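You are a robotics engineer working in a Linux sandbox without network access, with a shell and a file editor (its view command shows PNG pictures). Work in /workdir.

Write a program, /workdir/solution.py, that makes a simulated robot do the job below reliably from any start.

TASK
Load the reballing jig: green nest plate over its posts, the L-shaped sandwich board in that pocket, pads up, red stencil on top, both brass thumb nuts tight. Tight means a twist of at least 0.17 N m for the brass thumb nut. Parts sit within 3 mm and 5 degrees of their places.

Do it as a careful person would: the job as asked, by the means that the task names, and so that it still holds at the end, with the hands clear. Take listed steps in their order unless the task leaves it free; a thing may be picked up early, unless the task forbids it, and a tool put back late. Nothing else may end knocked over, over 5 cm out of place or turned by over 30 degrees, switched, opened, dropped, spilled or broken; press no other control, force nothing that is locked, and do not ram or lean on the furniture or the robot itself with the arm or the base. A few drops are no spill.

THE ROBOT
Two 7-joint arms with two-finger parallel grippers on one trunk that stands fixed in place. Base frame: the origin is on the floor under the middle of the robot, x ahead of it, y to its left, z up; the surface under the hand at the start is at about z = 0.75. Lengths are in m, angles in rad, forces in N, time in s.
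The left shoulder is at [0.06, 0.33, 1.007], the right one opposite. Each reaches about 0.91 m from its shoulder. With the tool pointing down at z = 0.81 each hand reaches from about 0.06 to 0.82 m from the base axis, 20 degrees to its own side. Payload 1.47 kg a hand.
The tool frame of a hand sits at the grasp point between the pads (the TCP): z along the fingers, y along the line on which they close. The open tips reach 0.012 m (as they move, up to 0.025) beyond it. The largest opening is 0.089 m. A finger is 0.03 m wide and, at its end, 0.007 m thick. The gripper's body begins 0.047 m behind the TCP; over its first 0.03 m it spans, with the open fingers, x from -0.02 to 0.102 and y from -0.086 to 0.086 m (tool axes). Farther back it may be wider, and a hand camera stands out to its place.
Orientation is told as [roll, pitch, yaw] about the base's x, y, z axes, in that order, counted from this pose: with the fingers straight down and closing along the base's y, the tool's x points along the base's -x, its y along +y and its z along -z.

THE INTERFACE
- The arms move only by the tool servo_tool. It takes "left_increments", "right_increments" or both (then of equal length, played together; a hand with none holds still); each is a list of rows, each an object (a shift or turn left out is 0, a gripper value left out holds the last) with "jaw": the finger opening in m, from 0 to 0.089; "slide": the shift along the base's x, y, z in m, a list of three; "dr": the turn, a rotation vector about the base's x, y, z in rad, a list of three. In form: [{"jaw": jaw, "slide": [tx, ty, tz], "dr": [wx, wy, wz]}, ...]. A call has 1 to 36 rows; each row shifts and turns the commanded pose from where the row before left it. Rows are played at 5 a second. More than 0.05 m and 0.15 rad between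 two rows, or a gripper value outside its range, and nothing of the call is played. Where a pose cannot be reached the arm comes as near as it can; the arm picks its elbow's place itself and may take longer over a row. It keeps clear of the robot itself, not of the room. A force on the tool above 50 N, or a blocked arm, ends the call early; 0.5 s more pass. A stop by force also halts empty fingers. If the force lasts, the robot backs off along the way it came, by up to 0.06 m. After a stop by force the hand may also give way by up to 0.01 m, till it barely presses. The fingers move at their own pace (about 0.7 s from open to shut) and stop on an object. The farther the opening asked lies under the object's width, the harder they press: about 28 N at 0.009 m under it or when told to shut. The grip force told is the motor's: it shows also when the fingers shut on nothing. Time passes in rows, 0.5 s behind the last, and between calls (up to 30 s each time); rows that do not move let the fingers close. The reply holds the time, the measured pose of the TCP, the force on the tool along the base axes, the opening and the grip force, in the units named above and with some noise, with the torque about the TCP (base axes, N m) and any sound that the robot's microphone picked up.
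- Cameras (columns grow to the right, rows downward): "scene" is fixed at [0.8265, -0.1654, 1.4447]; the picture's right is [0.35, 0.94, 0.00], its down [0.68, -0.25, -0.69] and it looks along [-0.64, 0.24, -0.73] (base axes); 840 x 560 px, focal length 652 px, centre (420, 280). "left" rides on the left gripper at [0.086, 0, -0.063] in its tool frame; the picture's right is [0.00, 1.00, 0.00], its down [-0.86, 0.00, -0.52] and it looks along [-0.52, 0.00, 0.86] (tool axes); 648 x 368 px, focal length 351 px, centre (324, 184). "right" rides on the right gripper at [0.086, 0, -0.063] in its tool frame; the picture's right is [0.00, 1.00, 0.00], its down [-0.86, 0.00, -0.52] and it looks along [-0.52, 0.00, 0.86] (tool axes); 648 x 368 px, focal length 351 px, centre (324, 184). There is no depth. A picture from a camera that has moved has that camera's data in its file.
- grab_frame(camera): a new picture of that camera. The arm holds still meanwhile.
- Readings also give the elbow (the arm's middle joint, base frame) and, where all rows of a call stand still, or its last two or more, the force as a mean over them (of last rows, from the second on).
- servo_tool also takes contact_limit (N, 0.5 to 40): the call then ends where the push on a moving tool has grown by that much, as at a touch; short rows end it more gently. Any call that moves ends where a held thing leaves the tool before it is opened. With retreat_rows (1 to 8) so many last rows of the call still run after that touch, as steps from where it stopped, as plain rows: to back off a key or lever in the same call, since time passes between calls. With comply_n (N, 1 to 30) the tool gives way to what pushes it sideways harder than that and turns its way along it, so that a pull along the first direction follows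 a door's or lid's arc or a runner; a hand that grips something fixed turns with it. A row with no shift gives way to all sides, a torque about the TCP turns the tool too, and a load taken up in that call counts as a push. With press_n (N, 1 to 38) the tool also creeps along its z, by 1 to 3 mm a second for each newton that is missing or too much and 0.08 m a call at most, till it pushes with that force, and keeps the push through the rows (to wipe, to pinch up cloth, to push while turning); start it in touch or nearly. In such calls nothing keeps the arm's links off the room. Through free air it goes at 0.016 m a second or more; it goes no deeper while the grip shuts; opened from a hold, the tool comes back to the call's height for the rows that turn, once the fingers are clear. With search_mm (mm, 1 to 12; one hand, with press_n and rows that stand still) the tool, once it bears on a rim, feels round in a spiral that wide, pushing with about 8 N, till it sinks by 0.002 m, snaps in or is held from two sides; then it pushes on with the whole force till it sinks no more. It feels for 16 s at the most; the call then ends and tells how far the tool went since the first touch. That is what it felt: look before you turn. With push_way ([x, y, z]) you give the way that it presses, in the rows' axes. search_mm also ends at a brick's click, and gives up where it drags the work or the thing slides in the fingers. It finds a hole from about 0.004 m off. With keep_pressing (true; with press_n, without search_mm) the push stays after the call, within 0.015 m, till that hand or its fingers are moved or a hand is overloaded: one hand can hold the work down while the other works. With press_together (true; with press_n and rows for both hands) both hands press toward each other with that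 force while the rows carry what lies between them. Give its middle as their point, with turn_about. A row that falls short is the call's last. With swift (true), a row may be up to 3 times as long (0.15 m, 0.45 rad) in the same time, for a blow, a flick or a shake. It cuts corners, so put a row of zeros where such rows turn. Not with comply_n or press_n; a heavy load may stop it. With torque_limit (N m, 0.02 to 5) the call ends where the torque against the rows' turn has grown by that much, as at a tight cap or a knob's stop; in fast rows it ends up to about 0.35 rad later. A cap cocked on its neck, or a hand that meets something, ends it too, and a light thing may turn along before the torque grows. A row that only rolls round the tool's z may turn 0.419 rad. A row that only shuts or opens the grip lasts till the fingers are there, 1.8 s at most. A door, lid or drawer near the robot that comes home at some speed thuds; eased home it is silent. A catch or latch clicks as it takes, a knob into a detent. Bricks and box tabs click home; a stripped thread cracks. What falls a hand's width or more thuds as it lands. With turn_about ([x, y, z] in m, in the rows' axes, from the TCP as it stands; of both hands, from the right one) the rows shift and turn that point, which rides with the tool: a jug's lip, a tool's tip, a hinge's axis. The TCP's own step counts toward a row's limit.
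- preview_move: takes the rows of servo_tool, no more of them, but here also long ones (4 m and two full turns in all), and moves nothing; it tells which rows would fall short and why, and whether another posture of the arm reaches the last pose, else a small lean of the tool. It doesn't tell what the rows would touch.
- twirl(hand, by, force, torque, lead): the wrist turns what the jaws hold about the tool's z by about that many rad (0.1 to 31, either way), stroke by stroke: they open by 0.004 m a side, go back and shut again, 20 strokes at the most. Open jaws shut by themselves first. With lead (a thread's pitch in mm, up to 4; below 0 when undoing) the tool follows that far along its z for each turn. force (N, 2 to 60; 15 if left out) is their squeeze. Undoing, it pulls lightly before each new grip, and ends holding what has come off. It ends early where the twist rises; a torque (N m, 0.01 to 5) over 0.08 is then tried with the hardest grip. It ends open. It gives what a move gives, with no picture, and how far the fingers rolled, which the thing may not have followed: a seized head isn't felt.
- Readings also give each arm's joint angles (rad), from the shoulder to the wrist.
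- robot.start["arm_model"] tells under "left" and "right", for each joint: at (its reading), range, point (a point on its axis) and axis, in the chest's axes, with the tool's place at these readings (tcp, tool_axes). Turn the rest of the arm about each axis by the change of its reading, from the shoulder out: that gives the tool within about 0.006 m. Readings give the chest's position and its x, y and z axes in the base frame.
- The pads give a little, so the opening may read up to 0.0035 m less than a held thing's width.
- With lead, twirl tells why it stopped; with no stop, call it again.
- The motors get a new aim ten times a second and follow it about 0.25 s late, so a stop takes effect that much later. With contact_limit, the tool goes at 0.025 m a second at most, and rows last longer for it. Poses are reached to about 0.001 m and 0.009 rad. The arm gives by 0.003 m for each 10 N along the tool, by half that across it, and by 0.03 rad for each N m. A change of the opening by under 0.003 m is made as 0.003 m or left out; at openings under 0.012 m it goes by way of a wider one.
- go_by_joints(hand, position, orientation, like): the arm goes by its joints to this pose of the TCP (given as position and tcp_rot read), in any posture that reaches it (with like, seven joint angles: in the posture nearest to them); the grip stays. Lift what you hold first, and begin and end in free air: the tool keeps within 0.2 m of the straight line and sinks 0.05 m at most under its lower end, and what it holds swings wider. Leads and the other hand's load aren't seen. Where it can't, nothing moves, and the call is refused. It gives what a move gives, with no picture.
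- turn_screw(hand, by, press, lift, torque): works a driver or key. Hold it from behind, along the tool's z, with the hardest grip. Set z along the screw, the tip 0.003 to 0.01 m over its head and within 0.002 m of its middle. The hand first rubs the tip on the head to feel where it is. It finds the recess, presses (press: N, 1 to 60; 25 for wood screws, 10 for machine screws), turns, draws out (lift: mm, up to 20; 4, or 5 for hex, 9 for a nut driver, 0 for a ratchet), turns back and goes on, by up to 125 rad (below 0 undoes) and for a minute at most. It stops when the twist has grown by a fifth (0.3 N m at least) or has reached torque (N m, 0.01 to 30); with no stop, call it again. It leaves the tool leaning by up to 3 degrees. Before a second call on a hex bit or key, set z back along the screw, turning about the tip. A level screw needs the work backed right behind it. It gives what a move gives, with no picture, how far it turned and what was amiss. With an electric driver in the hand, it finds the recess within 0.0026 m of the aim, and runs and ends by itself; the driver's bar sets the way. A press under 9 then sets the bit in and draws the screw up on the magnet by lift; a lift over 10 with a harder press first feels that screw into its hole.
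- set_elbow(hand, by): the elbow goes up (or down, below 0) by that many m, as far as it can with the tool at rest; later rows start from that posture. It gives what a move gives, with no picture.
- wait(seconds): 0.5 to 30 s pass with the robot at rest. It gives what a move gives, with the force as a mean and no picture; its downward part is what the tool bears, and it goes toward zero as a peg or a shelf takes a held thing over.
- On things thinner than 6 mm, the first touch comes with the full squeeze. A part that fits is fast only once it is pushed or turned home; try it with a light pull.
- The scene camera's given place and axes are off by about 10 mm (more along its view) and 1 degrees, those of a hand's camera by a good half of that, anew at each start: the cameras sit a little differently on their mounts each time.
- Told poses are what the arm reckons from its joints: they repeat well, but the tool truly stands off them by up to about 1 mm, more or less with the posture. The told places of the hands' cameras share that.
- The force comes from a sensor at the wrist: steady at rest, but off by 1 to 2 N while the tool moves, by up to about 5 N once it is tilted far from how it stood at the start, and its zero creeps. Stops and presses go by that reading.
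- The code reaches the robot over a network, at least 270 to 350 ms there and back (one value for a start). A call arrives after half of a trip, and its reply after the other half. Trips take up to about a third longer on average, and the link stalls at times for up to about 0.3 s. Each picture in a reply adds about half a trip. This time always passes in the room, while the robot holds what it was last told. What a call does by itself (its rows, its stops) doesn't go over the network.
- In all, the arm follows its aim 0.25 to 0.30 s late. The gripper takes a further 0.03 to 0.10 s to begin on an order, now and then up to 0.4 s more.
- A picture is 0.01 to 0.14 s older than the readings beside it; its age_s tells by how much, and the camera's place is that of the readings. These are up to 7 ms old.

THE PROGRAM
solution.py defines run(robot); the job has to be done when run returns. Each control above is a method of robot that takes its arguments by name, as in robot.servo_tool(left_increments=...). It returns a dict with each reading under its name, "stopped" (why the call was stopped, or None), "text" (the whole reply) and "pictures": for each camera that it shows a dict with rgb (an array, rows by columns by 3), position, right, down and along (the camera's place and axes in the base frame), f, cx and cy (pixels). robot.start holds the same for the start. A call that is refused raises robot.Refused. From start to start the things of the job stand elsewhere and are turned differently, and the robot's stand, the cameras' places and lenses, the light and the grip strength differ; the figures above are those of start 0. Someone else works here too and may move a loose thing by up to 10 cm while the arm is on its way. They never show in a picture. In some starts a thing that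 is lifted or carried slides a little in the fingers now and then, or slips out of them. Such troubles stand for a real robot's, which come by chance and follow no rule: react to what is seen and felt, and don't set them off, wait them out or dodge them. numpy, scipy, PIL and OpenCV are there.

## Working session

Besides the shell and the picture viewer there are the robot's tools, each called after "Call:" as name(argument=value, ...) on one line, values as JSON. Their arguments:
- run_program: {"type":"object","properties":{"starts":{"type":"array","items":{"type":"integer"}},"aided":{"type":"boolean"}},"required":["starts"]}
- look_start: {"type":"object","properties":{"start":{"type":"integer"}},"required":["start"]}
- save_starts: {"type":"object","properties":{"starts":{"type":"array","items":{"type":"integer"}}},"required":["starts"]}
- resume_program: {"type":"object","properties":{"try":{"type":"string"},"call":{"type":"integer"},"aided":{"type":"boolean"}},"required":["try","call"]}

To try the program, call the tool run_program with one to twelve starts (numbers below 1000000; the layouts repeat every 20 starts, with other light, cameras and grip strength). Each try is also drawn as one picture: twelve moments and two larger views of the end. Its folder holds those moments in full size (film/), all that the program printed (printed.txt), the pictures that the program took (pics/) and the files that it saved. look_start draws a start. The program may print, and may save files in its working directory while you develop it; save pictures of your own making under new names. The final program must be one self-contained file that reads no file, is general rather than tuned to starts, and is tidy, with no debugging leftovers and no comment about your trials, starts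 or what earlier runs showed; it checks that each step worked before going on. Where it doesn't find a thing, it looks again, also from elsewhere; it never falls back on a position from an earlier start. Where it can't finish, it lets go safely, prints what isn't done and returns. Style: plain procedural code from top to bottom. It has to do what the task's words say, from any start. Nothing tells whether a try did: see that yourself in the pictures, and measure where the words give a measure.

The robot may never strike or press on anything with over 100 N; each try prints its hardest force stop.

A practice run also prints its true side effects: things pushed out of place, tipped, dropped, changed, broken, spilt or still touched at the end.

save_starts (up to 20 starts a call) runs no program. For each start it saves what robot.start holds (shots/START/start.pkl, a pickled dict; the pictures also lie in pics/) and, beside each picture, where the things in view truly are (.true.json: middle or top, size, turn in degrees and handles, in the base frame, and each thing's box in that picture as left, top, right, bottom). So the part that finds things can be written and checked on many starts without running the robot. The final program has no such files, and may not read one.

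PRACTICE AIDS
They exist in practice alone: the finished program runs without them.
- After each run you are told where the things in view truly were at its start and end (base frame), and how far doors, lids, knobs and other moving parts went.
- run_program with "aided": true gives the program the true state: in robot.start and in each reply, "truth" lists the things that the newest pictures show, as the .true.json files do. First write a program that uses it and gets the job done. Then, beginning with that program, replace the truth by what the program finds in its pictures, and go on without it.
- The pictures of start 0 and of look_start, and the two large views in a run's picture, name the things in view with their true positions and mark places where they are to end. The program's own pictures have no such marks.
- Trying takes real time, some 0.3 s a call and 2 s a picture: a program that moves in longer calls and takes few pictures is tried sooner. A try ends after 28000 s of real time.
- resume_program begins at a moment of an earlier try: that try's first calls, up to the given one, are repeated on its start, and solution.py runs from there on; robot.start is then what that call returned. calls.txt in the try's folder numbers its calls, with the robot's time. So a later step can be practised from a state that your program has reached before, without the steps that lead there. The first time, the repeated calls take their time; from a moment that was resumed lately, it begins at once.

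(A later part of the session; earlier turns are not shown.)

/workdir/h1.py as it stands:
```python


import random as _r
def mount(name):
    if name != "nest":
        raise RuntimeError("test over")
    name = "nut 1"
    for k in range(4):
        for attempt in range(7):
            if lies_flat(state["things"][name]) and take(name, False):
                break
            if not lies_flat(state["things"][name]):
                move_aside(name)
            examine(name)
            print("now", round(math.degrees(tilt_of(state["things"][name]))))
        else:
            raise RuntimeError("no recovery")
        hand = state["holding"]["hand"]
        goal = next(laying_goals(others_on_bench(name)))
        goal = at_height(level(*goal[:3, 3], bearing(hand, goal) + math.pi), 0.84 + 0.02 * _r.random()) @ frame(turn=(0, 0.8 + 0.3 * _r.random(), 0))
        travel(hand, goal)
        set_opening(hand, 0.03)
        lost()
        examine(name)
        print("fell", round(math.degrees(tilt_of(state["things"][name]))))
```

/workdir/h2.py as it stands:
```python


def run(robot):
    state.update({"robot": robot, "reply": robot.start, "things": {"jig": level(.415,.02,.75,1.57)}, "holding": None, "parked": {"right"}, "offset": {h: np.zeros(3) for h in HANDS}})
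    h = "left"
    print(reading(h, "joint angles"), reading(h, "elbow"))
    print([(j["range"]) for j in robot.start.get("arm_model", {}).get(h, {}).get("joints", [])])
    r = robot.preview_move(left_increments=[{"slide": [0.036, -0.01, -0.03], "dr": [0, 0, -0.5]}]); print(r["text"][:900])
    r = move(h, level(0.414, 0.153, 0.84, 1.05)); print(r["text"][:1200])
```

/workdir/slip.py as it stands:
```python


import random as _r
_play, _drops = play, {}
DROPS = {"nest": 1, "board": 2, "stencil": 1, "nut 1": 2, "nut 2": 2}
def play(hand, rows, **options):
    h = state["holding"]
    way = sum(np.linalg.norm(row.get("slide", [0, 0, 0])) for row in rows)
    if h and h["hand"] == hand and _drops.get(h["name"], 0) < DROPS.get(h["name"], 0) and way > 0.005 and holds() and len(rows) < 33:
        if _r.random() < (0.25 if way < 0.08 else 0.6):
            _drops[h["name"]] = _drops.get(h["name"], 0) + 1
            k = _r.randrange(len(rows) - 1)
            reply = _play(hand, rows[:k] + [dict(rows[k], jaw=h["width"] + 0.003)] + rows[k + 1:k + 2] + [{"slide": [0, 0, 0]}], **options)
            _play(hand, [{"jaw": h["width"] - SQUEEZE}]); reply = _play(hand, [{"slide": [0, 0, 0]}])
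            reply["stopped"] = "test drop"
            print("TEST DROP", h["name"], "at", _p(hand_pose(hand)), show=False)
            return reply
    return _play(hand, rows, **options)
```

```bash
cd /workdir; ls; cat build.sh; wc -l src/*.py dev.py h1.py h2.py slip.py; cat src/a*.py src/b*.py
```

```text
base.py
build.sh
cal2.pkl
d.sh
dbg.py
dev.py
e1.py
e2.py
e3.py
ed.py
fit0.py
h1.py
h2.py
lib.py
m.py
pics
runs
s.sh
shots
slip.py
solution.py
src
src_v1
src_v2
src_v3
start0
t1.py
t10.py
t11.py
t12.py
t13.py
t14.py
t15.py
t16.py
t17.py
t18.py
t19.py
t2.py
t20.py
t3.py
t4.py
t5.py
t6.py
t7.py
t8.py
t9.py
v
x1.py
#!/bin/bash
cd /workdir
if [ "$1" = final ]; then cat src/*.py | grep -v '^ *DEBUG' > solution.py; else cat src/*.py dbg.py dev.py $1 > solution.py; fi
python -c "import ast;ast.parse(open('solution.py').read())" && python -m pyflakes solution.py 2>/dev/null; wc -l solution.py
  135 src/a_geom.py
  342 src/b_vision.py
  135 src/c_motion.py
  110 src/d_look.py
  206 src/e_find.py
  318 src/f_handle.py
  241 src/g_load.py
   71 dev.py
   25 h1.py
    9 h2.py
   18 slip.py
 1610 total
"""Load the reballing jig: nest plate, sandwich board, stencil, then two thumb nuts.

Things are found by colour and measured by fitting their known outlines to the
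edges in the pictures. Poses are 4 x 4 matrices in the base frame. A thing's own
frame lies in the middle of its underside, with x toward its large hole, thick
post or wide end. A hand's frame lies at its TCP, with z up along the fingers, y
along their closing line and the camera on the -x side.
"""
import math
from itertools import product

import cv2
import numpy as np
from scipy.ndimage import map_coordinates
from scipy.spatial.transform import Rotation

HANDS = ("left", "right")
TABLE = 0.75
SHOULDER = {"left": np.array([0.06, 0.33, 1.007]), "right": np.array([0.06, -0.33, 1.007])}
CAMERA_ON_HAND = np.array([-0.086, 0.0, 0.063])

# Length, width and height of each kind of thing, and other measures of the kit.
SIZE = {"jig": (0.106, 0.074, 0.018), "nest": (0.100, 0.056, 0.011),
        "board": (0.046, 0.030, 0.0046), "stencil": (0.100, 0.056, 0.008),
        "nut": (0.024, 0.024, 0.014)}
# The boxes that each kind of thing is made of, as two corners in mm.
SOLIDS = {"jig": [(-53, -37, 0, 53, 37, 18), (34, -5, 0, 44, 5, 47), (-43, -4, 0, -35, 4, 47)],
          "nest": [(-50, -28, 0, 50, 28, 6.2), (29, -28, 0, 50, 28, 11), (-50, -28, 0, -29, 28, 11),
                   (-25.5, 15.5, 0, 25.5, 17.5, 8.2), (23.5, -17.5, 0, 25.5, 17.5, 8.2),
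                   (-3.5, -17.5, 0, 25.5, -15.5, 8.2), (-3.5, -17.5, 0, -1.5, -3.5, 8.2),
                   (-25.5, -5.5, 0, -1.5, -3.5, 8.2), (-25.5, -5.5, 0, -23.5, 17.5, 8.2)],
          "board": [(-23, -3, 0, 23, 15, 4.6), (-1, -15, 0, 23, 0, 4.6)],
          "stencil": [(-50, -28, 0, 50, 28, 8)],
          "nut": [(-12, -12, 4.5, 12, 12, 14), (-7, -7, 0, 7, 7, 4.5)]}
# The height of the middle of what the fingers grip, in each kind's frame.
MIDDLE = {"jig": 0.009, "nest": 0.0055, "board": 0.0023, "stencil": 0.004, "nut": 0.00925}
POST_X = 0.039
POST_TOP = 0.047
# Where each thing belongs, in the jig's frame.
SEAT = {"jig": (0, 0, 0), "nest": (0, 0, 0.018), "board": (0, 0, 0.024), "stencil": (0, 0, 0.029),
        "nut 1": (POST_X, 0, 0.037), "nut 2": (-POST_X, 0, 0.037)}

state = {}


# ---------------------------------------------------------------- geometry

def frame(position=(0, 0, 0), turn=(0, 0, 0)):
    """The pose with this position and rotation vector."""
    pose = np.eye(4)
    pose[:3, :3] = Rotation.from_rotvec(turn).as_matrix()
    pose[:3, 3] = position
    return pose


def level(x, y, z, yaw):
    return frame((x, y, z), (0, 0, yaw))


def shifted(pose, shift):
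    return frame(shift) @ pose


def apply(pose, points):
    return np.asarray(points) @ pose[:3, :3].T + pose[:3, 3]


def between(a, b):
    """Pose b as seen from pose a."""
    return np.linalg.inv(a) @ b


def turn_of(pose):
    return Rotation.from_matrix(pose[:3, :3]).as_rotvec()


def yaw_of(pose):
    return math.atan2(-pose[0, 1], pose[1, 1])


def tilt_of(pose):
    return math.acos(np.clip(pose[2, 2], -1, 1))


def wrap(angle):
    return (angle + math.pi) % (2 * math.pi) - math.pi


def gap(a, b):
    """The level distance between two poses."""
    return float(np.linalg.norm(a[:2, 3] - b[:2, 3]))


def at_height(pose, height):
    return shifted(pose, [0, 0, height - pose[2, 3]])


def kind_of(name):
    return name.split()[0]


def boxes_of(name, pose, margin=(0, 0, 0)):
    """A thing in this pose as boxes (pose, low corner, high corner), grown by a margin."""
    return [(pose, solid[:3] - margin, solid[3:] + margin) for solid in np.array(SOLIDS[kind_of(name)]) / 1000]


def corners_of(name, pose):
    return apply(pose, [corner for _, low, high in boxes_of(name, pose) for corner in product(*zip(low, high))])


def crossing(starts, ways, box):
    """After how many of their ways these lines enter a box and leave it. One that misses it leaves first."""
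    pose, low, high = box
    starts, ways = apply(np.linalg.inv(pose), starts), ways @ pose[:3, :3] + 1e-12
    a, b = (low - starts) / ways, (high - starts) / ways
    return np.minimum(a, b).max(axis=-1), np.maximum(a, b).min(axis=-1)


def covered(eye, points, boxes):
    """Which points have one of the boxes between them and the eye."""
    hidden = np.zeros(len(points), bool)
    for box in boxes:
        enter, leave = crossing(eye, points - eye, box)
        hidden |= (enter < leave) & (enter > 0) & (enter < 0.99)
    return hidden


def room_under(points, up, boxes, floor=TABLE):
    """How far points can sink against the way up before one meets a box or the floor; below 0 if they must rise."""
    room = (points[:, 2].min() - floor) / up[2]
    for box in boxes:
        enter, leave = crossing(points, up, box)
        room = min(room, -leave[enter < leave].max(initial=-1))
    return room


# ---------------------------------------------------------------- outlines

def straight_edge(a, b, count, top, foot, margin=2.5):
    """Samples (x, y, outward normal, top z, foot z) in mm; the solid lies to the left of a -> b."""
    a, b = np.array(a, float), np.array(b, float)
    length = np.linalg.norm(b - a)
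    way = (b - a) / length
    points = a + np.linspace(margin, length - margin, count)[:, None] * way
    return np.c_[points, np.tile([way[1], -way[0], top, foot], (count, 1))]


def round_edge(x, radius, count, top, foot, side):
    angle = np.arange(count) * 2 * math.pi / count
    normal = np.c_[np.cos(angle), np.sin(angle)]
    return np.c_[radius * normal + [x, 0], side * normal, np.tile([top, foot], (count, 1))]


def polygon_edges(corners, spacing, top, foot, margin):
    ends = zip(corners, corners[1:] + corners[:1])
    return [straight_edge(a, b, round(math.dist(a, b) / spacing), top, foot, margin) for a, b in ends]


def plate_edges(top, middle_top, middle_width):
    edges = [round_edge(39, 5.3, 24, top, top, -1), round_edge(-39, 3.3, 16, top, top, -1)]
    for s in (1, -1):
        x, y, middle = s * 49.6, s * 27.65, s * middle_width / 2
        edges += [straight_edge((x, -y), (x, y), 24, top, 0.3),
                  straight_edge((x, y), (s * 29, y), 8, top, 0.3),
                  straight_edge((-s * 29, y), (-x, y), 8, top, 0.3),
                  straight_edge((s * 29, middle), (-s * 29, middle), 20, middle_top, 0.3, 5)]
    return edges


def make_outlines():
    edges = {
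        "jig": polygon_edges([(-52.3, -36.6), (52.3, -36.6), (52.3, 36.6), (-52.3, 36.6)], 2.6, 17.5, 17.0, 4),
        "nest": plate_edges(10.9, 6.2, 54.3),
        "stencil": plate_edges(7.9, 7.9, 55.2) + polygon_edges([(-29, -21), (-29, 21), (29, 21), (29, -21)], 3.6, 7.9, math.nan, 6),
        "board": polygon_edges([(-23, -3), (-1, -3), (-1, -15), (23, -15), (23, 15), (-23, 15)], 1.5, 4.6, 2.0, 2.0),
        "nut": [round_edge(0, 3.7, 24, 14, 14, -1), round_edge(0, 11.75, 60, 13.8, 4.5, 1)],
        "nut from below": [round_edge(0, 3.7, 24, 0, 0, -1), round_edge(0, 11.75, 60, 4.7, 14, 1)],
    }
    return {kind: np.vstack(parts) * [1e-3, 1e-3, 1, 1, 1e-3, 1e-3] for kind, parts in edges.items()}


def slopes(rings):
    return [(tilt * math.cos(way), tilt * math.sin(way), 0) for tilt, count in rings
            for way in np.arange(count) * 2 * math.pi / count]


OUTLINE = make_outlines()
# The part of the board's face by whose pads it is known: half its length and width, and the L within that.
FACE, FACE_STEP = np.array([0.022, 0.014]), 0.0004
ON_FACE = np.float32([[x > 0 or y > -2 for x in np.linspace(-22, 22, 111)] for y in np.linspace(-14, 14, 71)])
# Slopes to try for a thing that has fallen, as rotation vectors; a nut may lie any way up.
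SLOPES = slopes(((0, 1), (0.3, 6), (0.6, 12), (0.9, 16)))
NUT_SLOPES = slopes(((0, 1), (0.4, 6), (0.8, 10), (1.2, 12), (1.57, 16), (2.1, 10), (2.6, 6), (math.pi, 1)))
WOOD = np.array([190, 160, 106], np.float32)
# Mixes of red, green and blue that are high on a thing and low on what lies round it.
MIX = {"jig": (-0.5, 0, 0.5), "nest": (-0.643, 1, -0.357), "stencil": (0.643, -1, 0.357),
       "board": (-0.26, -0.51, 0.47), "nut": (0, 0.66, -1), "bright": (0.13, 0.13, 0.13)}
# How far a fit may shift and turn a thing about its own axes.
LYING = np.array([0.05, 0.05, 1e-6, 1e-6, 1e-6, 0.5])
LEVEL = np.array([0.05, 0.05, 0.003, 1e-6, 1e-6, 0.5])
LOOSE = np.array([0.05, 0.05, 0.02, 0.2, 0.2, 0.5])
SHIFTED = np.array([0.003, 0.003, 0.003, 1e-6, 1e-6, 0.02])


# ---------------------------------------------------------------- pictures

def make_view(camera, picture):
    """A picture with its colours scaled so that the bench always looks the same."""
    rgb = picture["rgb"].astype(np.float32)
    few = rgb[::3, ::3].reshape(-1, 3) + 1
    r, g, b = few.T
    wood = (r > 60) & (g > 0.62 * r) & (g < 0.99 * r) & (b > 0.35 * g) & (b < 0.82 * g)
    if wood.mean() > 0.05:
        rgb = rgb * (WOOD / np.median(few[wood], axis=0))
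    axes = np.array([picture["right"], picture["down"], picture["along"]]).T
    told = frame(picture["position"], Rotation.from_matrix(axes).as_rotvec())
    return {"camera": camera, "rgb": rgb, "told": told, "f": picture["f"], "layers": {}, "covers": [],
            "centre": np.array([picture["cx"], picture["cy"]]) - 0.5}


def camera_pose(view):
    return view["told"] @ state["camera error"][view["camera"]]


def colour_mask(view, kind):
    rgb = cv2.GaussianBlur(view["rgb"], (0, 0), 0.8)
    r, g, b = np.moveaxis(rgb / (rgb.mean(axis=2, keepdims=True) + 10), 2, 0)
    green = g - 0.643 * r - 0.357 * b
    mask = {"nest": green > 0.18,
            "stencil": green < -0.35,
            "board": (b - np.maximum(r, g) > 0.16) & (green < 0.18),
            "nut": (0.66 * g - b > 0.14) & (green > -0.35) & (green < 0.18) & (r > g - 0.1),
            "bench": (0.66 * g - b < 0.14) & (abs(green) < 0.15) & (b - r < -0.33),
            "jig": (b - r > -0.15) & (b - r < 0.35) & (abs(green) < 0.1) & (rgb.mean(axis=2) > 45)}[kind]
    return mask.astype(np.uint8)


def layer(view, name, mask=False, fill=1):
    """One mix of a view's colours, or a colour mask, with dark spots up to fill pixels wide filled in."""
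    key = name, mask, fill
    if key not in view["layers"]:
        image = np.float32(colour_mask(view, name)) if mask else view["rgb"] @ np.float32(MIX[name])
        brush = cv2.getStructuringElement(cv2.MORPH_ELLIPSE, (fill, fill))
        view["layers"][key] = cv2.morphologyEx(cv2.GaussianBlur(image, (0, 0), 0.8), cv2.MORPH_CLOSE, brush)
    return view["layers"][key]


def sample(image, pixels):
    return map_coordinates(image, [pixels[..., 1], pixels[..., 0]], order=1, mode="nearest")


def project(view, points):
    """Pixels of points that are given in the camera's frame."""
    return points[:, :2] / np.maximum(points[:, 2:], 1e-3) * view["f"] + view["centre"]


def on_plane(view, pixels, plane):
    """Where the rays through these pixels meet the x-y plane of a pose, in that pose's frame."""
    camera = between(plane, camera_pose(view))
    rays = np.c_[(pixels - view["centre"]) / view["f"], np.ones(len(pixels))] @ camera[:3, :3].T
    return camera[:2, 3] - rays[:, :2] * camera[2, 3] / np.minimum(rays[:, 2:], -1e-3)


def along_ray(view, pose, height):
    """A pose moved along the camera's line of sight to this height."""
    ray = pose[:3, 3] - camera_pose(view)[:3, 3]
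    return shifted(pose, ray * (height - pose[2, 3]) / ray[2])


def pixels_per_metre(view, pose):
    return view["f"] / max(math.dist(camera_pose(view)[:3, 3], pose[:3, 3]), 0.08)


def find_edges(view, kind, pose, reach, covers=()):
    """Search across the projected outline, up to reach pixels, for the thing's edge."""
    camera = camera_pose(view)
    to_camera = between(camera, pose)
    eye = between(pose, camera)[:3, 3]
    below = kind == "nut" and eye[2] < MIDDLE["nut"]
    outline = OUTLINE["nut from below" if below else kind]
    outward = np.c_[outline[:, 2:4], np.zeros(len(outline))]
    facing = ((eye[:2] - outline[:, :2]) * outline[:, 2:4]).sum(axis=1)
    wall_seen = facing > 0
    points = np.c_[outline[:, :2], np.where(wall_seen, np.nan_to_num(outline[:, 5]), outline[:, 4])]
    pixels = project(view, apply(to_camera, points))
    along = project(view, apply(to_camera, points + 1e-4 * np.cross([0, 0, 1], outward))) - pixels
    along /= np.linalg.norm(along, axis=1)[:, None] + 1e-12
    normal = np.c_[-along[:, 1], along[:, 0]] * (-1 if below else 1)
    rows, columns = view["rgb"].shape[:2]
    seen = (pixels > 4).all(axis=1) & (pixels < [columns - 5, rows - 5]).all(axis=1)
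    seen &= ~covered(camera[:3, 3], apply(pose, points), view["covers"] + list(covers))
    if kind in ("nest", "stencil") and view["camera"] in HANDS:
        # Walls that are seen at a graze, and those of the window, are too dark to show their foot.
        seen &= ~(wall_seen & ((facing < 0.22 * eye[2]) | np.isnan(outline[:, 5])))

    steps = np.arange(-reach - 1, reach + 1.01, 0.5)
    grid = (pixels[:, None, None] + normal[:, None, None] * steps[None, None, :, None]
            + along[:, None, None] * np.array([-1.5, 0, 1.5])[None, :, None, None])
    pad_rows = int(0.005 * view["f"] / max(to_camera[2, 3], 0.08)) | 1 if kind == "board" else 1
    profile = sample(layer(view, kind, fill=pad_rows), grid).mean(axis=1)
    if kind == "nut":
        bore = np.hypot(outline[:, 0], outline[:, 1]) < 0.006
        profile[bore] = sample(layer(view, "bright"), grid[bore]).mean(axis=1)
        # The rim shows no edge where the collar lies in line with it.
        seen &= bore | np.greater(*crossing(eye, points - eye, boxes_of(kind, np.eye(4))[1]))
    mask = layer(view, kind, True, pad_rows)
    inside, outside = (sample(mask, grid[:, 1, 2:-2] + way * normal[:, None]) for way in (-2, 2.5))
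    drop, steps = profile[:, :-2] - profile[:, 2:], steps[1:-1]
    before, peak, after = drop[:, :-2], drop[:, 1:-1], drop[:, 2:]
    merit = np.where((peak >= before) & (peak >= after), peak, 0) * np.exp(-0.5 * (steps[1:-1] / reach) ** 2)
    merit *= (0.15 + inside) * (1.15 - outside)
    best = np.arange(len(outline)), merit.argmax(axis=1)
    bend = np.minimum(before[best] - 2 * peak[best] + after[best], -1e-6)
    offset = steps[1:-1][best[1]] + 0.25 * (before[best] - after[best]) / bend
    found = seen & (merit[best] > 0) & (peak[best] > 2.0)
    offset = np.where(found, offset, 0)
    return {"points": points, "normal": normal, "pixels": pixels + normal * offset[:, None],
            "offset": offset, "seen": seen, "found": found}


def edge_errors(view, pose, edges):
    """Pixel errors of the found edges, and their change with the thing's and the camera's pose."""
    found = edges["found"]
    points, normal = edges["points"][found], edges["normal"][found]
    to_camera = between(camera_pose(view), pose)
    ahead = apply(to_camera, points)
    error = ((project(view, ahead) - edges["pixels"][found]) * normal).sum(axis=1)
    slope = np.c_[normal, -(normal * ahead[:, :2]).sum(axis=1) / ahead[:, 2]] * view["f"] / ahead[:, 2:]
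    own = slope @ to_camera[:3, :3]
    return error, np.c_[own, np.cross(points, own)], -np.c_[slope, np.cross(ahead, slope)]


def fit(views, kind, guess, freedom=LYING, reaches=(10, 5, 3, 2.5), covers=()):
    """Fit a thing's outline to one or more views. Gives the pose and the share of its outline that agrees."""
    freedom = freedom * [1, 1, 1, 1, 1, 1e-6 if kind == "nut" else 1]
    slack = 0.00035 * pixels_per_metre(views[0], guess)
    change, pose = np.zeros(6), guess
    for reach in reaches:
        seen = [(view, find_edges(view, kind, pose, reach, covers)) for view in views]
        for _ in range(4):
            error, slope, _ = map(np.concatenate, zip(*(edge_errors(view, pose, edges) for view, edges in seen)))
            weighted = slope.T / (1 + (error / max(0.5, slack, reach / 5)) ** 2)
            change -= np.linalg.solve(weighted @ slope + np.diag(freedom ** -2.0),
                                      weighted @ error + change / freedom ** 2)
            pose = guess @ frame(change[:3], change[3:])
    seen = [find_edges(view, kind, pose, 3, covers) for view in views]
    agreed = sum((edges["found"] & (abs(edges["offset"]) < max(1.3, 2 * slack))).sum() for edges in seen)
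    return pose, agreed / sum(max(edges["seen"].sum(), 30) for edges in seen)


def best_fit(fits):
    return max(fits, key=lambda item: item[1], default=(None, 0))


def face_image(view, pose, half, step):
    """The log of the brightness on the plane of the board's face, up to half (x, y) from its middle."""
    corner = between(camera_pose(view), pose @ frame((-half[0], -half[1], SIZE["board"][2])))
    lens = np.array([[view["f"], 0, view["centre"][0]], [0, view["f"], view["centre"][1]], [0, 0, 1]])
    size = [round(2 * reach / step) + 1 for reach in half]
    return np.log(2 + cv2.warpPerspective(layer(view, "bright"), lens @ (corner[:3, [0, 1, 3]] * [step, step, 1]), size,
                                          flags=cv2.INTER_LINEAR | cv2.WARP_INVERSE_MAP, borderMode=cv2.BORDER_REPLICATE))


def pad_pattern(view, pose):
    """The fine pattern on the board's top face as a view shows it, with light and shade taken out."""
    face = face_image(view, pose, FACE, FACE_STEP)
    fine = face - cv2.GaussianBlur(face * ON_FACE, (0, 0), 5) / (cv2.GaussianBlur(ON_FACE, (0, 0), 5) + 1e-9)
    fine = cv2.GaussianBlur(fine * ON_FACE, (0, 0), 0.7) * ON_FACE
    return fine.ravel() / (np.linalg.norm(fine) + 1e-9)


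def match_pads(view, guess, reach):
    """Slide a pose up to reach along its face to where the pads match best. Gives the match and the pose."""
    step = 2 * FACE_STEP
    pattern = cv2.GaussianBlur(state["pads"].reshape(ON_FACE.shape), (0, 0), 1.5)[::2, ::2]
    image = face_image(view, guess, FACE + reach, step)
    image = cv2.GaussianBlur(image - cv2.GaussianBlur(image, (0, 0), 2.5), (0, 0), 0.7)
    _, match, _, place = cv2.minMaxLoc(cv2.matchTemplate(image, pattern, cv2.TM_CCOEFF_NORMED))
    return match, guess @ frame((place[0] * step - reach, place[1] * step - reach, 0))


def fit_pads(view, guesses, reach=0.004):
    """Fit the board's pose by its pads as they were seen on the bench. Gives the pose and a share, as fit does."""
    eye = camera_pose(view)[:3, 3]
    matches = [match_pads(view, shifted(guess, depth * (guess[:3, 3] - eye)), reach)
               for guess in guesses for depth in ((0, -0.05, 0.05) if len(guesses) < 10 else (0,))]
    steps = np.diag([2e-4] * 3 + [1e-2] * 3)
    fits = []
    for _, pose in sorted(matches, key=lambda item: -item[0])[:8]:
        for _ in range(12):
            changes = [pad_pattern(view, pose @ frame(*np.split(step, 2)))
                       - pad_pattern(view, pose @ frame(*np.split(-step, 2))) for step in steps]
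            solved = np.linalg.lstsq(np.c_[np.transpose(changes), state["pads"]], -pad_pattern(view, pose), rcond=None)[0]
            pose = pose @ frame(*np.split(2 * steps @ solved[:6], 2))
        fits.append((pose, max(0, pad_pattern(view, pose) @ state["pads"]) ** 2.5))
    return best_fit(fits)


def triangulate(views, fits):
    """One pose and share from a fit in each view: turned like the best, and where the lines of sight meet."""
    pose, share = best_fit(fits)
    good = [(camera_pose(view)[:3, 3], own[:3, 3]) for view, (own, agreed) in zip(views, fits) if agreed > share / 2]
    if len(good) < 2:
        return pose, share / 2
    across = [np.eye(3) - np.outer(point - eye, point - eye) / math.dist(point, eye) ** 2 for eye, point in good]
    place = np.linalg.solve(sum(across), sum(part @ eye for part, (eye, _) in zip(across, good)))
    return shifted(pose, place - pose[:3, 3]), share


def blobs(view, kind, height):
    """The patches of a kind's colour: each one's contour, and a level pose at its middle and this height."""
    scale = view["f"] / (camera_pose(view)[2, 3] - height) * 0.8
    brush = np.ones((max(3, int(0.004 * scale) | 1),) * 2, np.uint8)
    mask = cv2.morphologyEx(colour_mask(view, kind), cv2.MORPH_OPEN if kind == "jig" else cv2.MORPH_CLOSE, brush)
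    contours = [contour[:, 0].astype(float) for contour in cv2.findContours(mask, cv2.RETR_EXTERNAL, cv2.CHAIN_APPROX_NONE)[0]]
    return [(contour, level(*on_plane(view, contour, frame((0, 0, height))).mean(axis=0), height, 0))
            for contour in contours if len(contour) >= 20]


def lay_on(view, kind, contour, plane):
    """The pose on a plane in which a thing would have this contour, and how badly its size agrees; or None."""
    length, width, top = SIZE[kind]
    ground = on_plane(view, contour, plane @ frame((0, 0, top * (1.0 if kind == "jig" else 0.6))))
    centre, sides, angle = cv2.minAreaRect(ground.astype(np.float32))
    if not (0.7 * length < max(sides) < 1.15 * length + 0.015 and 0.6 * width < min(sides) < 1.15 * width + 0.015):
        return None
    yaw = math.radians(angle) + (math.pi / 2 if sides[1] > sides[0] else 0)
    return math.hypot(max(sides) - length - top / 3, min(sides) - width - top / 3), plane @ level(*centre, 0, yaw)


def fit_turned(views, kind, guess, freedom):
    """The best fit among the turns that a thing's contour leaves open."""
    turns = {"nut": [0], "jig": [0], "board": np.arange(12) * math.pi / 6}.get(kind, [0, math.pi])
    span = 0.008 * pixels_per_metre(views[0], guess)
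    reaches = (max(5, round(span)), max(4, round(span / 2)), 3, 2.5)
    return best_fit(fit(views, kind, guess @ level(0, 0, 0, turn), freedom, reaches) for turn in turns)


def detect(view, kind, height):
    """Every thing of this kind that a view shows lying level at this height, as (pose, share)."""
    laid = [lay_on(view, kind, contour, middle) for contour, middle in blobs(view, kind, height)]
    fits = [fit_turned([view], kind, guess, LEVEL) for _, guess in filter(None, laid)]
    return [(along_ray(view, pose, height), share) for pose, share in fits]


def matched_blobs(views, kind):
    """The patches of a kind's colour that several views show, as (view, contour, level pose at the middle)."""
    patches = [(view, contour, middle) for view in views for contour, middle in blobs(view, kind, TABLE)]
    matched = []
    for view, contour, middle in patches:
        heights = TABLE + np.arange(0.002, 0.07, 0.002)
        misses = [sum(min([0.02] + [gap(along_ray(view, middle, height), along_ray(other, place, height))
                                    for seen_in, _, place in patches if seen_in is other]) for other in views)
                  for height in heights]
        if min(misses) < 0.03:
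            matched.append((view, contour, along_ray(view, middle, heights[np.argmin(misses)])))
    return matched


def detect_askew(views, kind, covers=()):
    """The things of this kind that views from several sides show at any slope and height, as (pose, share)."""
    found = []
    for view, contour, middle in matched_blobs(views, kind):
        planes = [middle @ frame(turn=slope) @ frame((0, 0, -MIDDLE[kind])) for slope in SLOPES]
        laid = sorted(filter(None, (lay_on(view, kind, contour, plane) for plane in planes)), key=lambda item: item[0])
        if not laid or any(share > 0.8 and gap(pose, middle) < 0.015 for pose, share in found):
            continue
        if kind == "nut":
            guesses = [middle @ frame(turn=slope) @ frame((0, 0, -MIDDLE[kind])) for slope in NUT_SLOPES]
            found.append(best_fit(fit(views, kind, guess, LOOSE, (8, 4, 2.5), covers) for guess in guesses))
        elif kind == "board" and state["pads"] is not None:
            guesses = [plane @ level(0, 0, 0, yaw) for plane in planes for yaw in np.arange(48) * math.pi / 24]
            pose, _ = fit_pads(view, guesses, 0.016)
            found.append(triangulate(views, [fit_pads(other, [pose], 0.008) for other in views]))
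        else:
            found.append(best_fit(fit_turned(views, kind, guess, LOOSE) for _, guess in laid[:12]))
    return found
```

```bash
cd /workdir; cat src/c*.py src/d*.py
```

```text
# ---------------------------------------------------------------- moving

CARRY_HEIGHT = 0.84
CRUISE_HEIGHT = 0.90
WIDE_OPEN = 0.089
UP = np.array([0.0, 0.0, 1.0])


def note(reply):
    state["reply"] = reply
    return reply


def reading(hand, name):
    return state["reply"][f"{hand}_{name}"]


def hand_pose(hand):
    """The hand's pose, in the frame that its own pictures are told in."""
    turn = Rotation.from_euler("xyz", reading(hand, "tcp_rot")).as_rotvec()
    return frame(reading(hand, "position") + state["offset"][hand], turn)


def tip_depth(opening):
    """How far the finger tips reach below the TCP."""
    return math.sqrt(0.055 ** 2 - (opening / 2 - 0.0095) ** 2) - 0.030


def bearing(hand, pose):
    x, y = pose[:2, 3] - SHOULDER[hand][:2]
    return math.atan2(y, x)


def wrist_roll(hand, pose):
    """The last joint's angle that a pose needs, counted like the yaw."""
    return wrap(yaw_of(pose) - bearing(hand, pose) - math.pi)


def strain(hand, pose):
    """Near 0 for an easy pose of the arm; over 1 for one that it can't be trusted to reach."""
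    x, y, z = apply(pose, [0, 0, 0.247]) - SHOULDER[hand]
    stretch = math.hypot(math.hypot(x, y) - 0.076, z)
    return max((stretch - 0.42) / 0.215, (0.48 - math.hypot(x, y)) / 0.25, abs(wrist_roll(hand, pose)) - 1.85, 0)


def play(hand, rows, **options):
    for first in range(0, len(rows), 36):
        reply = note(state["robot"].servo_tool(**{hand + "_increments": rows[first:first + 36]}, **options))
        if reply["stopped"]:
            break
    return reply


def move(hand, goal, opening=None, step=0.035, **options):
    """Go straight to a pose; the wrist turns the way round that keeps it within its range."""
    start = hand_pose(hand)
    roll = reading(hand, "joint angles")[6] * (1 if hand == "left" else -1)
    roll += wrap(wrist_roll(hand, start) - roll)
    swing = wrist_roll(hand, goal) - roll + bearing(hand, goal) - bearing(hand, start)
    leans = [turn_of(level(0, 0, 0, -yaw_of(pose)) @ pose) for pose in (start, goal)]
    way = goal[:3, 3] - start[:3, 3]
    count = max(1, math.ceil(np.linalg.norm(way) / step), math.ceil(math.hypot(swing, math.dist(*leans)) / 0.13))
    turns = [level(0, 0, 0, yaw_of(start) + swing * part) @ frame(turn=leans[0] + (leans[1] - leans[0]) * part)
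             for part in np.linspace(0, 1, count + 1)]
    rows = [{"slide": (way / count).tolist(), "dr": turn_of(b @ a.T).tolist()} for a, b in zip(turns, turns[1:])]
    if opening is not None:
        rows[0]["jaw"] = opening
    return play(hand, rows + [{"slide": [0, 0, 0]}], **options)


def align(hand, goal):
    """Go to a near pose and take out what the servo leaves over."""
    for _ in range(4):
        move(hand, goal, step=0.01)
        left_over = between(goal, hand_pose(hand))
        if np.linalg.norm(left_over[:2, 3]) < 0.0004 and np.linalg.norm(turn_of(left_over)) < 0.008:
            break


def rise(hand, by, step=0.02, up=UP, **options):
    count = max(1, math.ceil(abs(by) / step))
    return play(hand, [{"slide": (up * by / count).tolist()}] * count + [{"slide": [0, 0, 0]}], **options)


def lower(hand, height, force, step=0.002, up=UP):
    """Go down to a height, or till something is touched. Gives the height reached."""
    rise(hand, (height - hand_pose(hand)[2, 3]) / up[2], step, up, contact_limit=force)
    return hand_pose(hand)[2, 3]


def set_opening(hand, opening):
    play(hand, [{"jaw": opening}])
    play(hand, [{"slide": [0, 0, 0]}])
    return reading(hand, "grip_width")


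def park(hand):
    """Take a hand out of the way and out of the scene camera's view, with its arm in an easy posture."""
    if hand in state["parked"]:
        return
    side = 1 if hand == "left" else -1
    here = hand_pose(hand)
    if here[2, 3] < CRUISE_HEIGHT:
        rise(hand, CRUISE_HEIGHT - here[2, 3])
    place = [0.33, side * 0.42, 1.08]
    heading = bearing(hand, frame(place))
    move(hand, level(*place, heading + math.pi))
    try:
        note(state["robot"].go_by_joints(hand=hand, position=place, orientation=[0, 0, wrap(heading + math.pi)],
                                         like=[-side * heading, -0.3, 0, 2.3, 0, 1.1, 0]))
    except state["robot"].Refused:
        print(f"The {hand} arm keeps its posture.")
    state["parked"].add(hand)


def safe_height():
    """The height at which a hand, with what it holds, passes over the kit."""
    held = state["holding"]["name"] if state["holding"] else None
    top = max(corners_of(name, pose)[:, 2].max() for name, pose in state["things"].items() if name != held)
    return max(CARRY_HEIGHT, top + 0.035)


def travel(hand, goal, opening=None):
    """Go up, across and gently down to a pose, with the other hand out of the way. Tells whether it got there."""
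    park(HANDS[hand == "left"])
    state["parked"].discard(hand)
    here = hand_pose(hand)
    height = safe_height() if state["holding"] or gap(here, goal) < 0.05 else CRUISE_HEIGHT
    if here[2, 3] < height - 0.005 and rise(hand, height - here[2, 3])["stopped"]:
        return False
    if move(hand, at_height(goal, max(height, goal[2, 3])), opening)["stopped"]:
        return False
    return goal[2, 3] > height - 0.001 or not move(hand, goal, step=0.005, contact_limit=10)["stopped"]


# ---------------------------------------------------------------- looking

GRID_STEP = 0.004
BENCH_GRID = np.array([[(x, y, TABLE) for y in np.arange(-0.56, 0.56, GRID_STEP)] for x in np.arange(0.12, 0.92, GRID_STEP)])


def look(camera):
    """A new view. What a hand's fingers hide is marked in it, and the bare bench that it shows is remembered."""
    view = make_view(camera, state["robot"].grab_frame(camera=camera)["pictures"][camera])
    if camera in HANDS:
        state["offset"][camera] += view["told"][:3, 3] - apply(hand_pose(camera), CAMERA_ON_HAND)
        opening = reading(camera, "grip_width")
        for side in (1, -1):
            inner, outer = side * (opening / 2 + 0.001), side * (opening / 2 + 0.03)
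            view["covers"].append((hand_pose(camera), np.array([-0.017, min(inner, outer), -tip_depth(opening) - 0.001]),
                                   np.array([0.017, max(inner, outer), 0.05])))
        pixels = project(view, apply(np.linalg.inv(camera_pose(view)), BENCH_GRID.reshape(-1, 3)))
        inside = (pixels > 0).all(axis=1) & (pixels < view["rgb"].shape[1::-1]).all(axis=1)
        state["bare"] |= (inside & (sample(layer(view, "bench", True), pixels) > 0.9)).reshape(BENCH_GRID.shape[:2])
    return view


def seat_of(name):
    return state["things"]["jig"] @ frame(SEAT[name])


def top_of_stack():
    """The largest thing that is seen from above on the jig."""
    return [name for name in ("jig", "nest", "stencil") if name in state["loaded"]][-1]


def stack_covers(jig):
    """Boxes round the posts and the nuts on them."""
    nuts = [name for name in state["loaded"] if kind_of(name) == "nut"]
    return boxes_of("jig", jig)[1:] + [box for name in nuts for box in boxes_of(name, jig @ frame(SEAT[name]))]


def viewpoint(hand, target, height, yaw):
    """The easiest pose near this yaw from which a hand's camera has the target well in sight."""
    back = 0.3 * (height - CARRY_HEIGHT)
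    poses = [level(*target[:2, 3], height, yaw + turn) @ frame((-back, 0, 0)) for turn in (0, 0.35, -0.35, 0.7, -0.7)]
    for pull in np.arange(0, 0.3, 0.02):
        for pose in poses:
            toward = np.append(np.array([0.45, SHOULDER[hand][1] / 2]) - pose[:2, 3], 0)
            pose = shifted(pose, pull * toward / np.linalg.norm(toward))
            if strain(hand, pose) < 0.95:
                return pose
    return pose


def nearer_hand(pose):
    return min(HANDS, key=lambda hand: abs(math.dist(pose[:2, 3], SHOULDER[hand][:2]) - 0.45))


def calibrate(hand):
    """Find how the hand's camera sits on its mount, from views of one plate from all round."""
    plates = {name: state["things"][name] for name in ("nest", "stencil") if name not in state["loaded"]}
    plates = plates or {"stencil": seat_of("stencil")}
    name = min(plates, key=lambda name: math.dist(plates[name][:2, 3], SHOULDER[hand][:2]) + 10 * tilt_of(plates[name]))
    target, sightings = plates[name], []
    for roll, height, aside in ((2.4, 0.93, 0), (1.2, 0.85, 0), (0, 0.92, 0.06), (0, 0.92, -0.06), (-1.2, 0.93, 0), (-2.4, 0.85, 0)):
        yaw = bearing(hand, target) + math.pi + roll
        travel(hand, viewpoint(hand, level(*target[:3, 3], yaw) @ frame((0, aside, 0)), height, yaw), WIDE_OPEN)
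        view = look(hand)
        pose, share = best_fit(fit([view], name, pose, LOOSE) for pose, _ in detect(view, name, target[2, 3]))
        if share < 0.6:
            return False
        if not sightings:
            target = level(*pose[:2, 3], target[2, 3], yaw_of(pose))
        sightings.append((view, find_edges(view, name, pose, 2.5)))

    spread = np.array([0.02] * 3 + [0.03] * 3 + [1.0] * 3)
    change, guess = np.zeros(9), target
    for tolerance in (20, 10, 5, 2, 1, 0.5, 0.5, 0.5):
        terms = [edge_errors(view, target, edges) for view, edges in sightings]
        error = np.concatenate([term[0] for term in terms])
        slope = np.vstack([np.c_[by_camera, by_thing[:, [0, 1, 5]]] for _, by_thing, by_camera in terms])
        weighted = slope.T / (1 + (error / tolerance) ** 2)
        change -= np.linalg.solve(weighted @ slope + np.diag(spread ** -2.0), weighted @ error + change / spread ** 2)
        state["camera error"][hand] = frame(change[:3], change[3:6])
        target = guess @ level(change[6], change[7], 0, change[8])
    worst = max(np.median(abs(term[0])) for term in terms)
    print(f"The {hand} camera fits its views to {worst:.2f} px.")
    if worst > 1.0:
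        state["camera error"][hand] = np.eye(4)
        return False
    state["things"][name] = target
    return True


def thick_post_ahead(view, jig):
    """Above 0 where the post on the jig's +x side shows the edges of the thick shank."""
    camera = camera_pose(view)
    eye = between(jig, camera)[:3, 3]
    heights = np.linspace(0.021, 0.032, 12)
    vote = 0.0
    for side in (1, -1):
        foot = np.array([side * POST_X, 0, 0])
        across = np.cross(eye - foot, [0, 0, 1])
        across /= np.linalg.norm(across)
        offsets = np.arange(-0.007, 0.00701, 0.00025)
        points = foot + offsets[:, None, None] * across + heights[None, :, None] * np.array([0, 0, 1])
        pixels = project(view, apply(between(camera, jig), points.reshape(-1, 3)))
        profile = sample(layer(view, "bright"), pixels)
        steps = abs(np.gradient(np.log(profile.reshape(len(offsets), -1) + 5).mean(axis=1)))
        wide, narrow = (steps[abs(abs(offsets) - radius) < 0.0007].mean() for radius in (0.005, 0.003))
        vote += side * (wide - narrow) / (wide + narrow + 0.002)
    return vote
```

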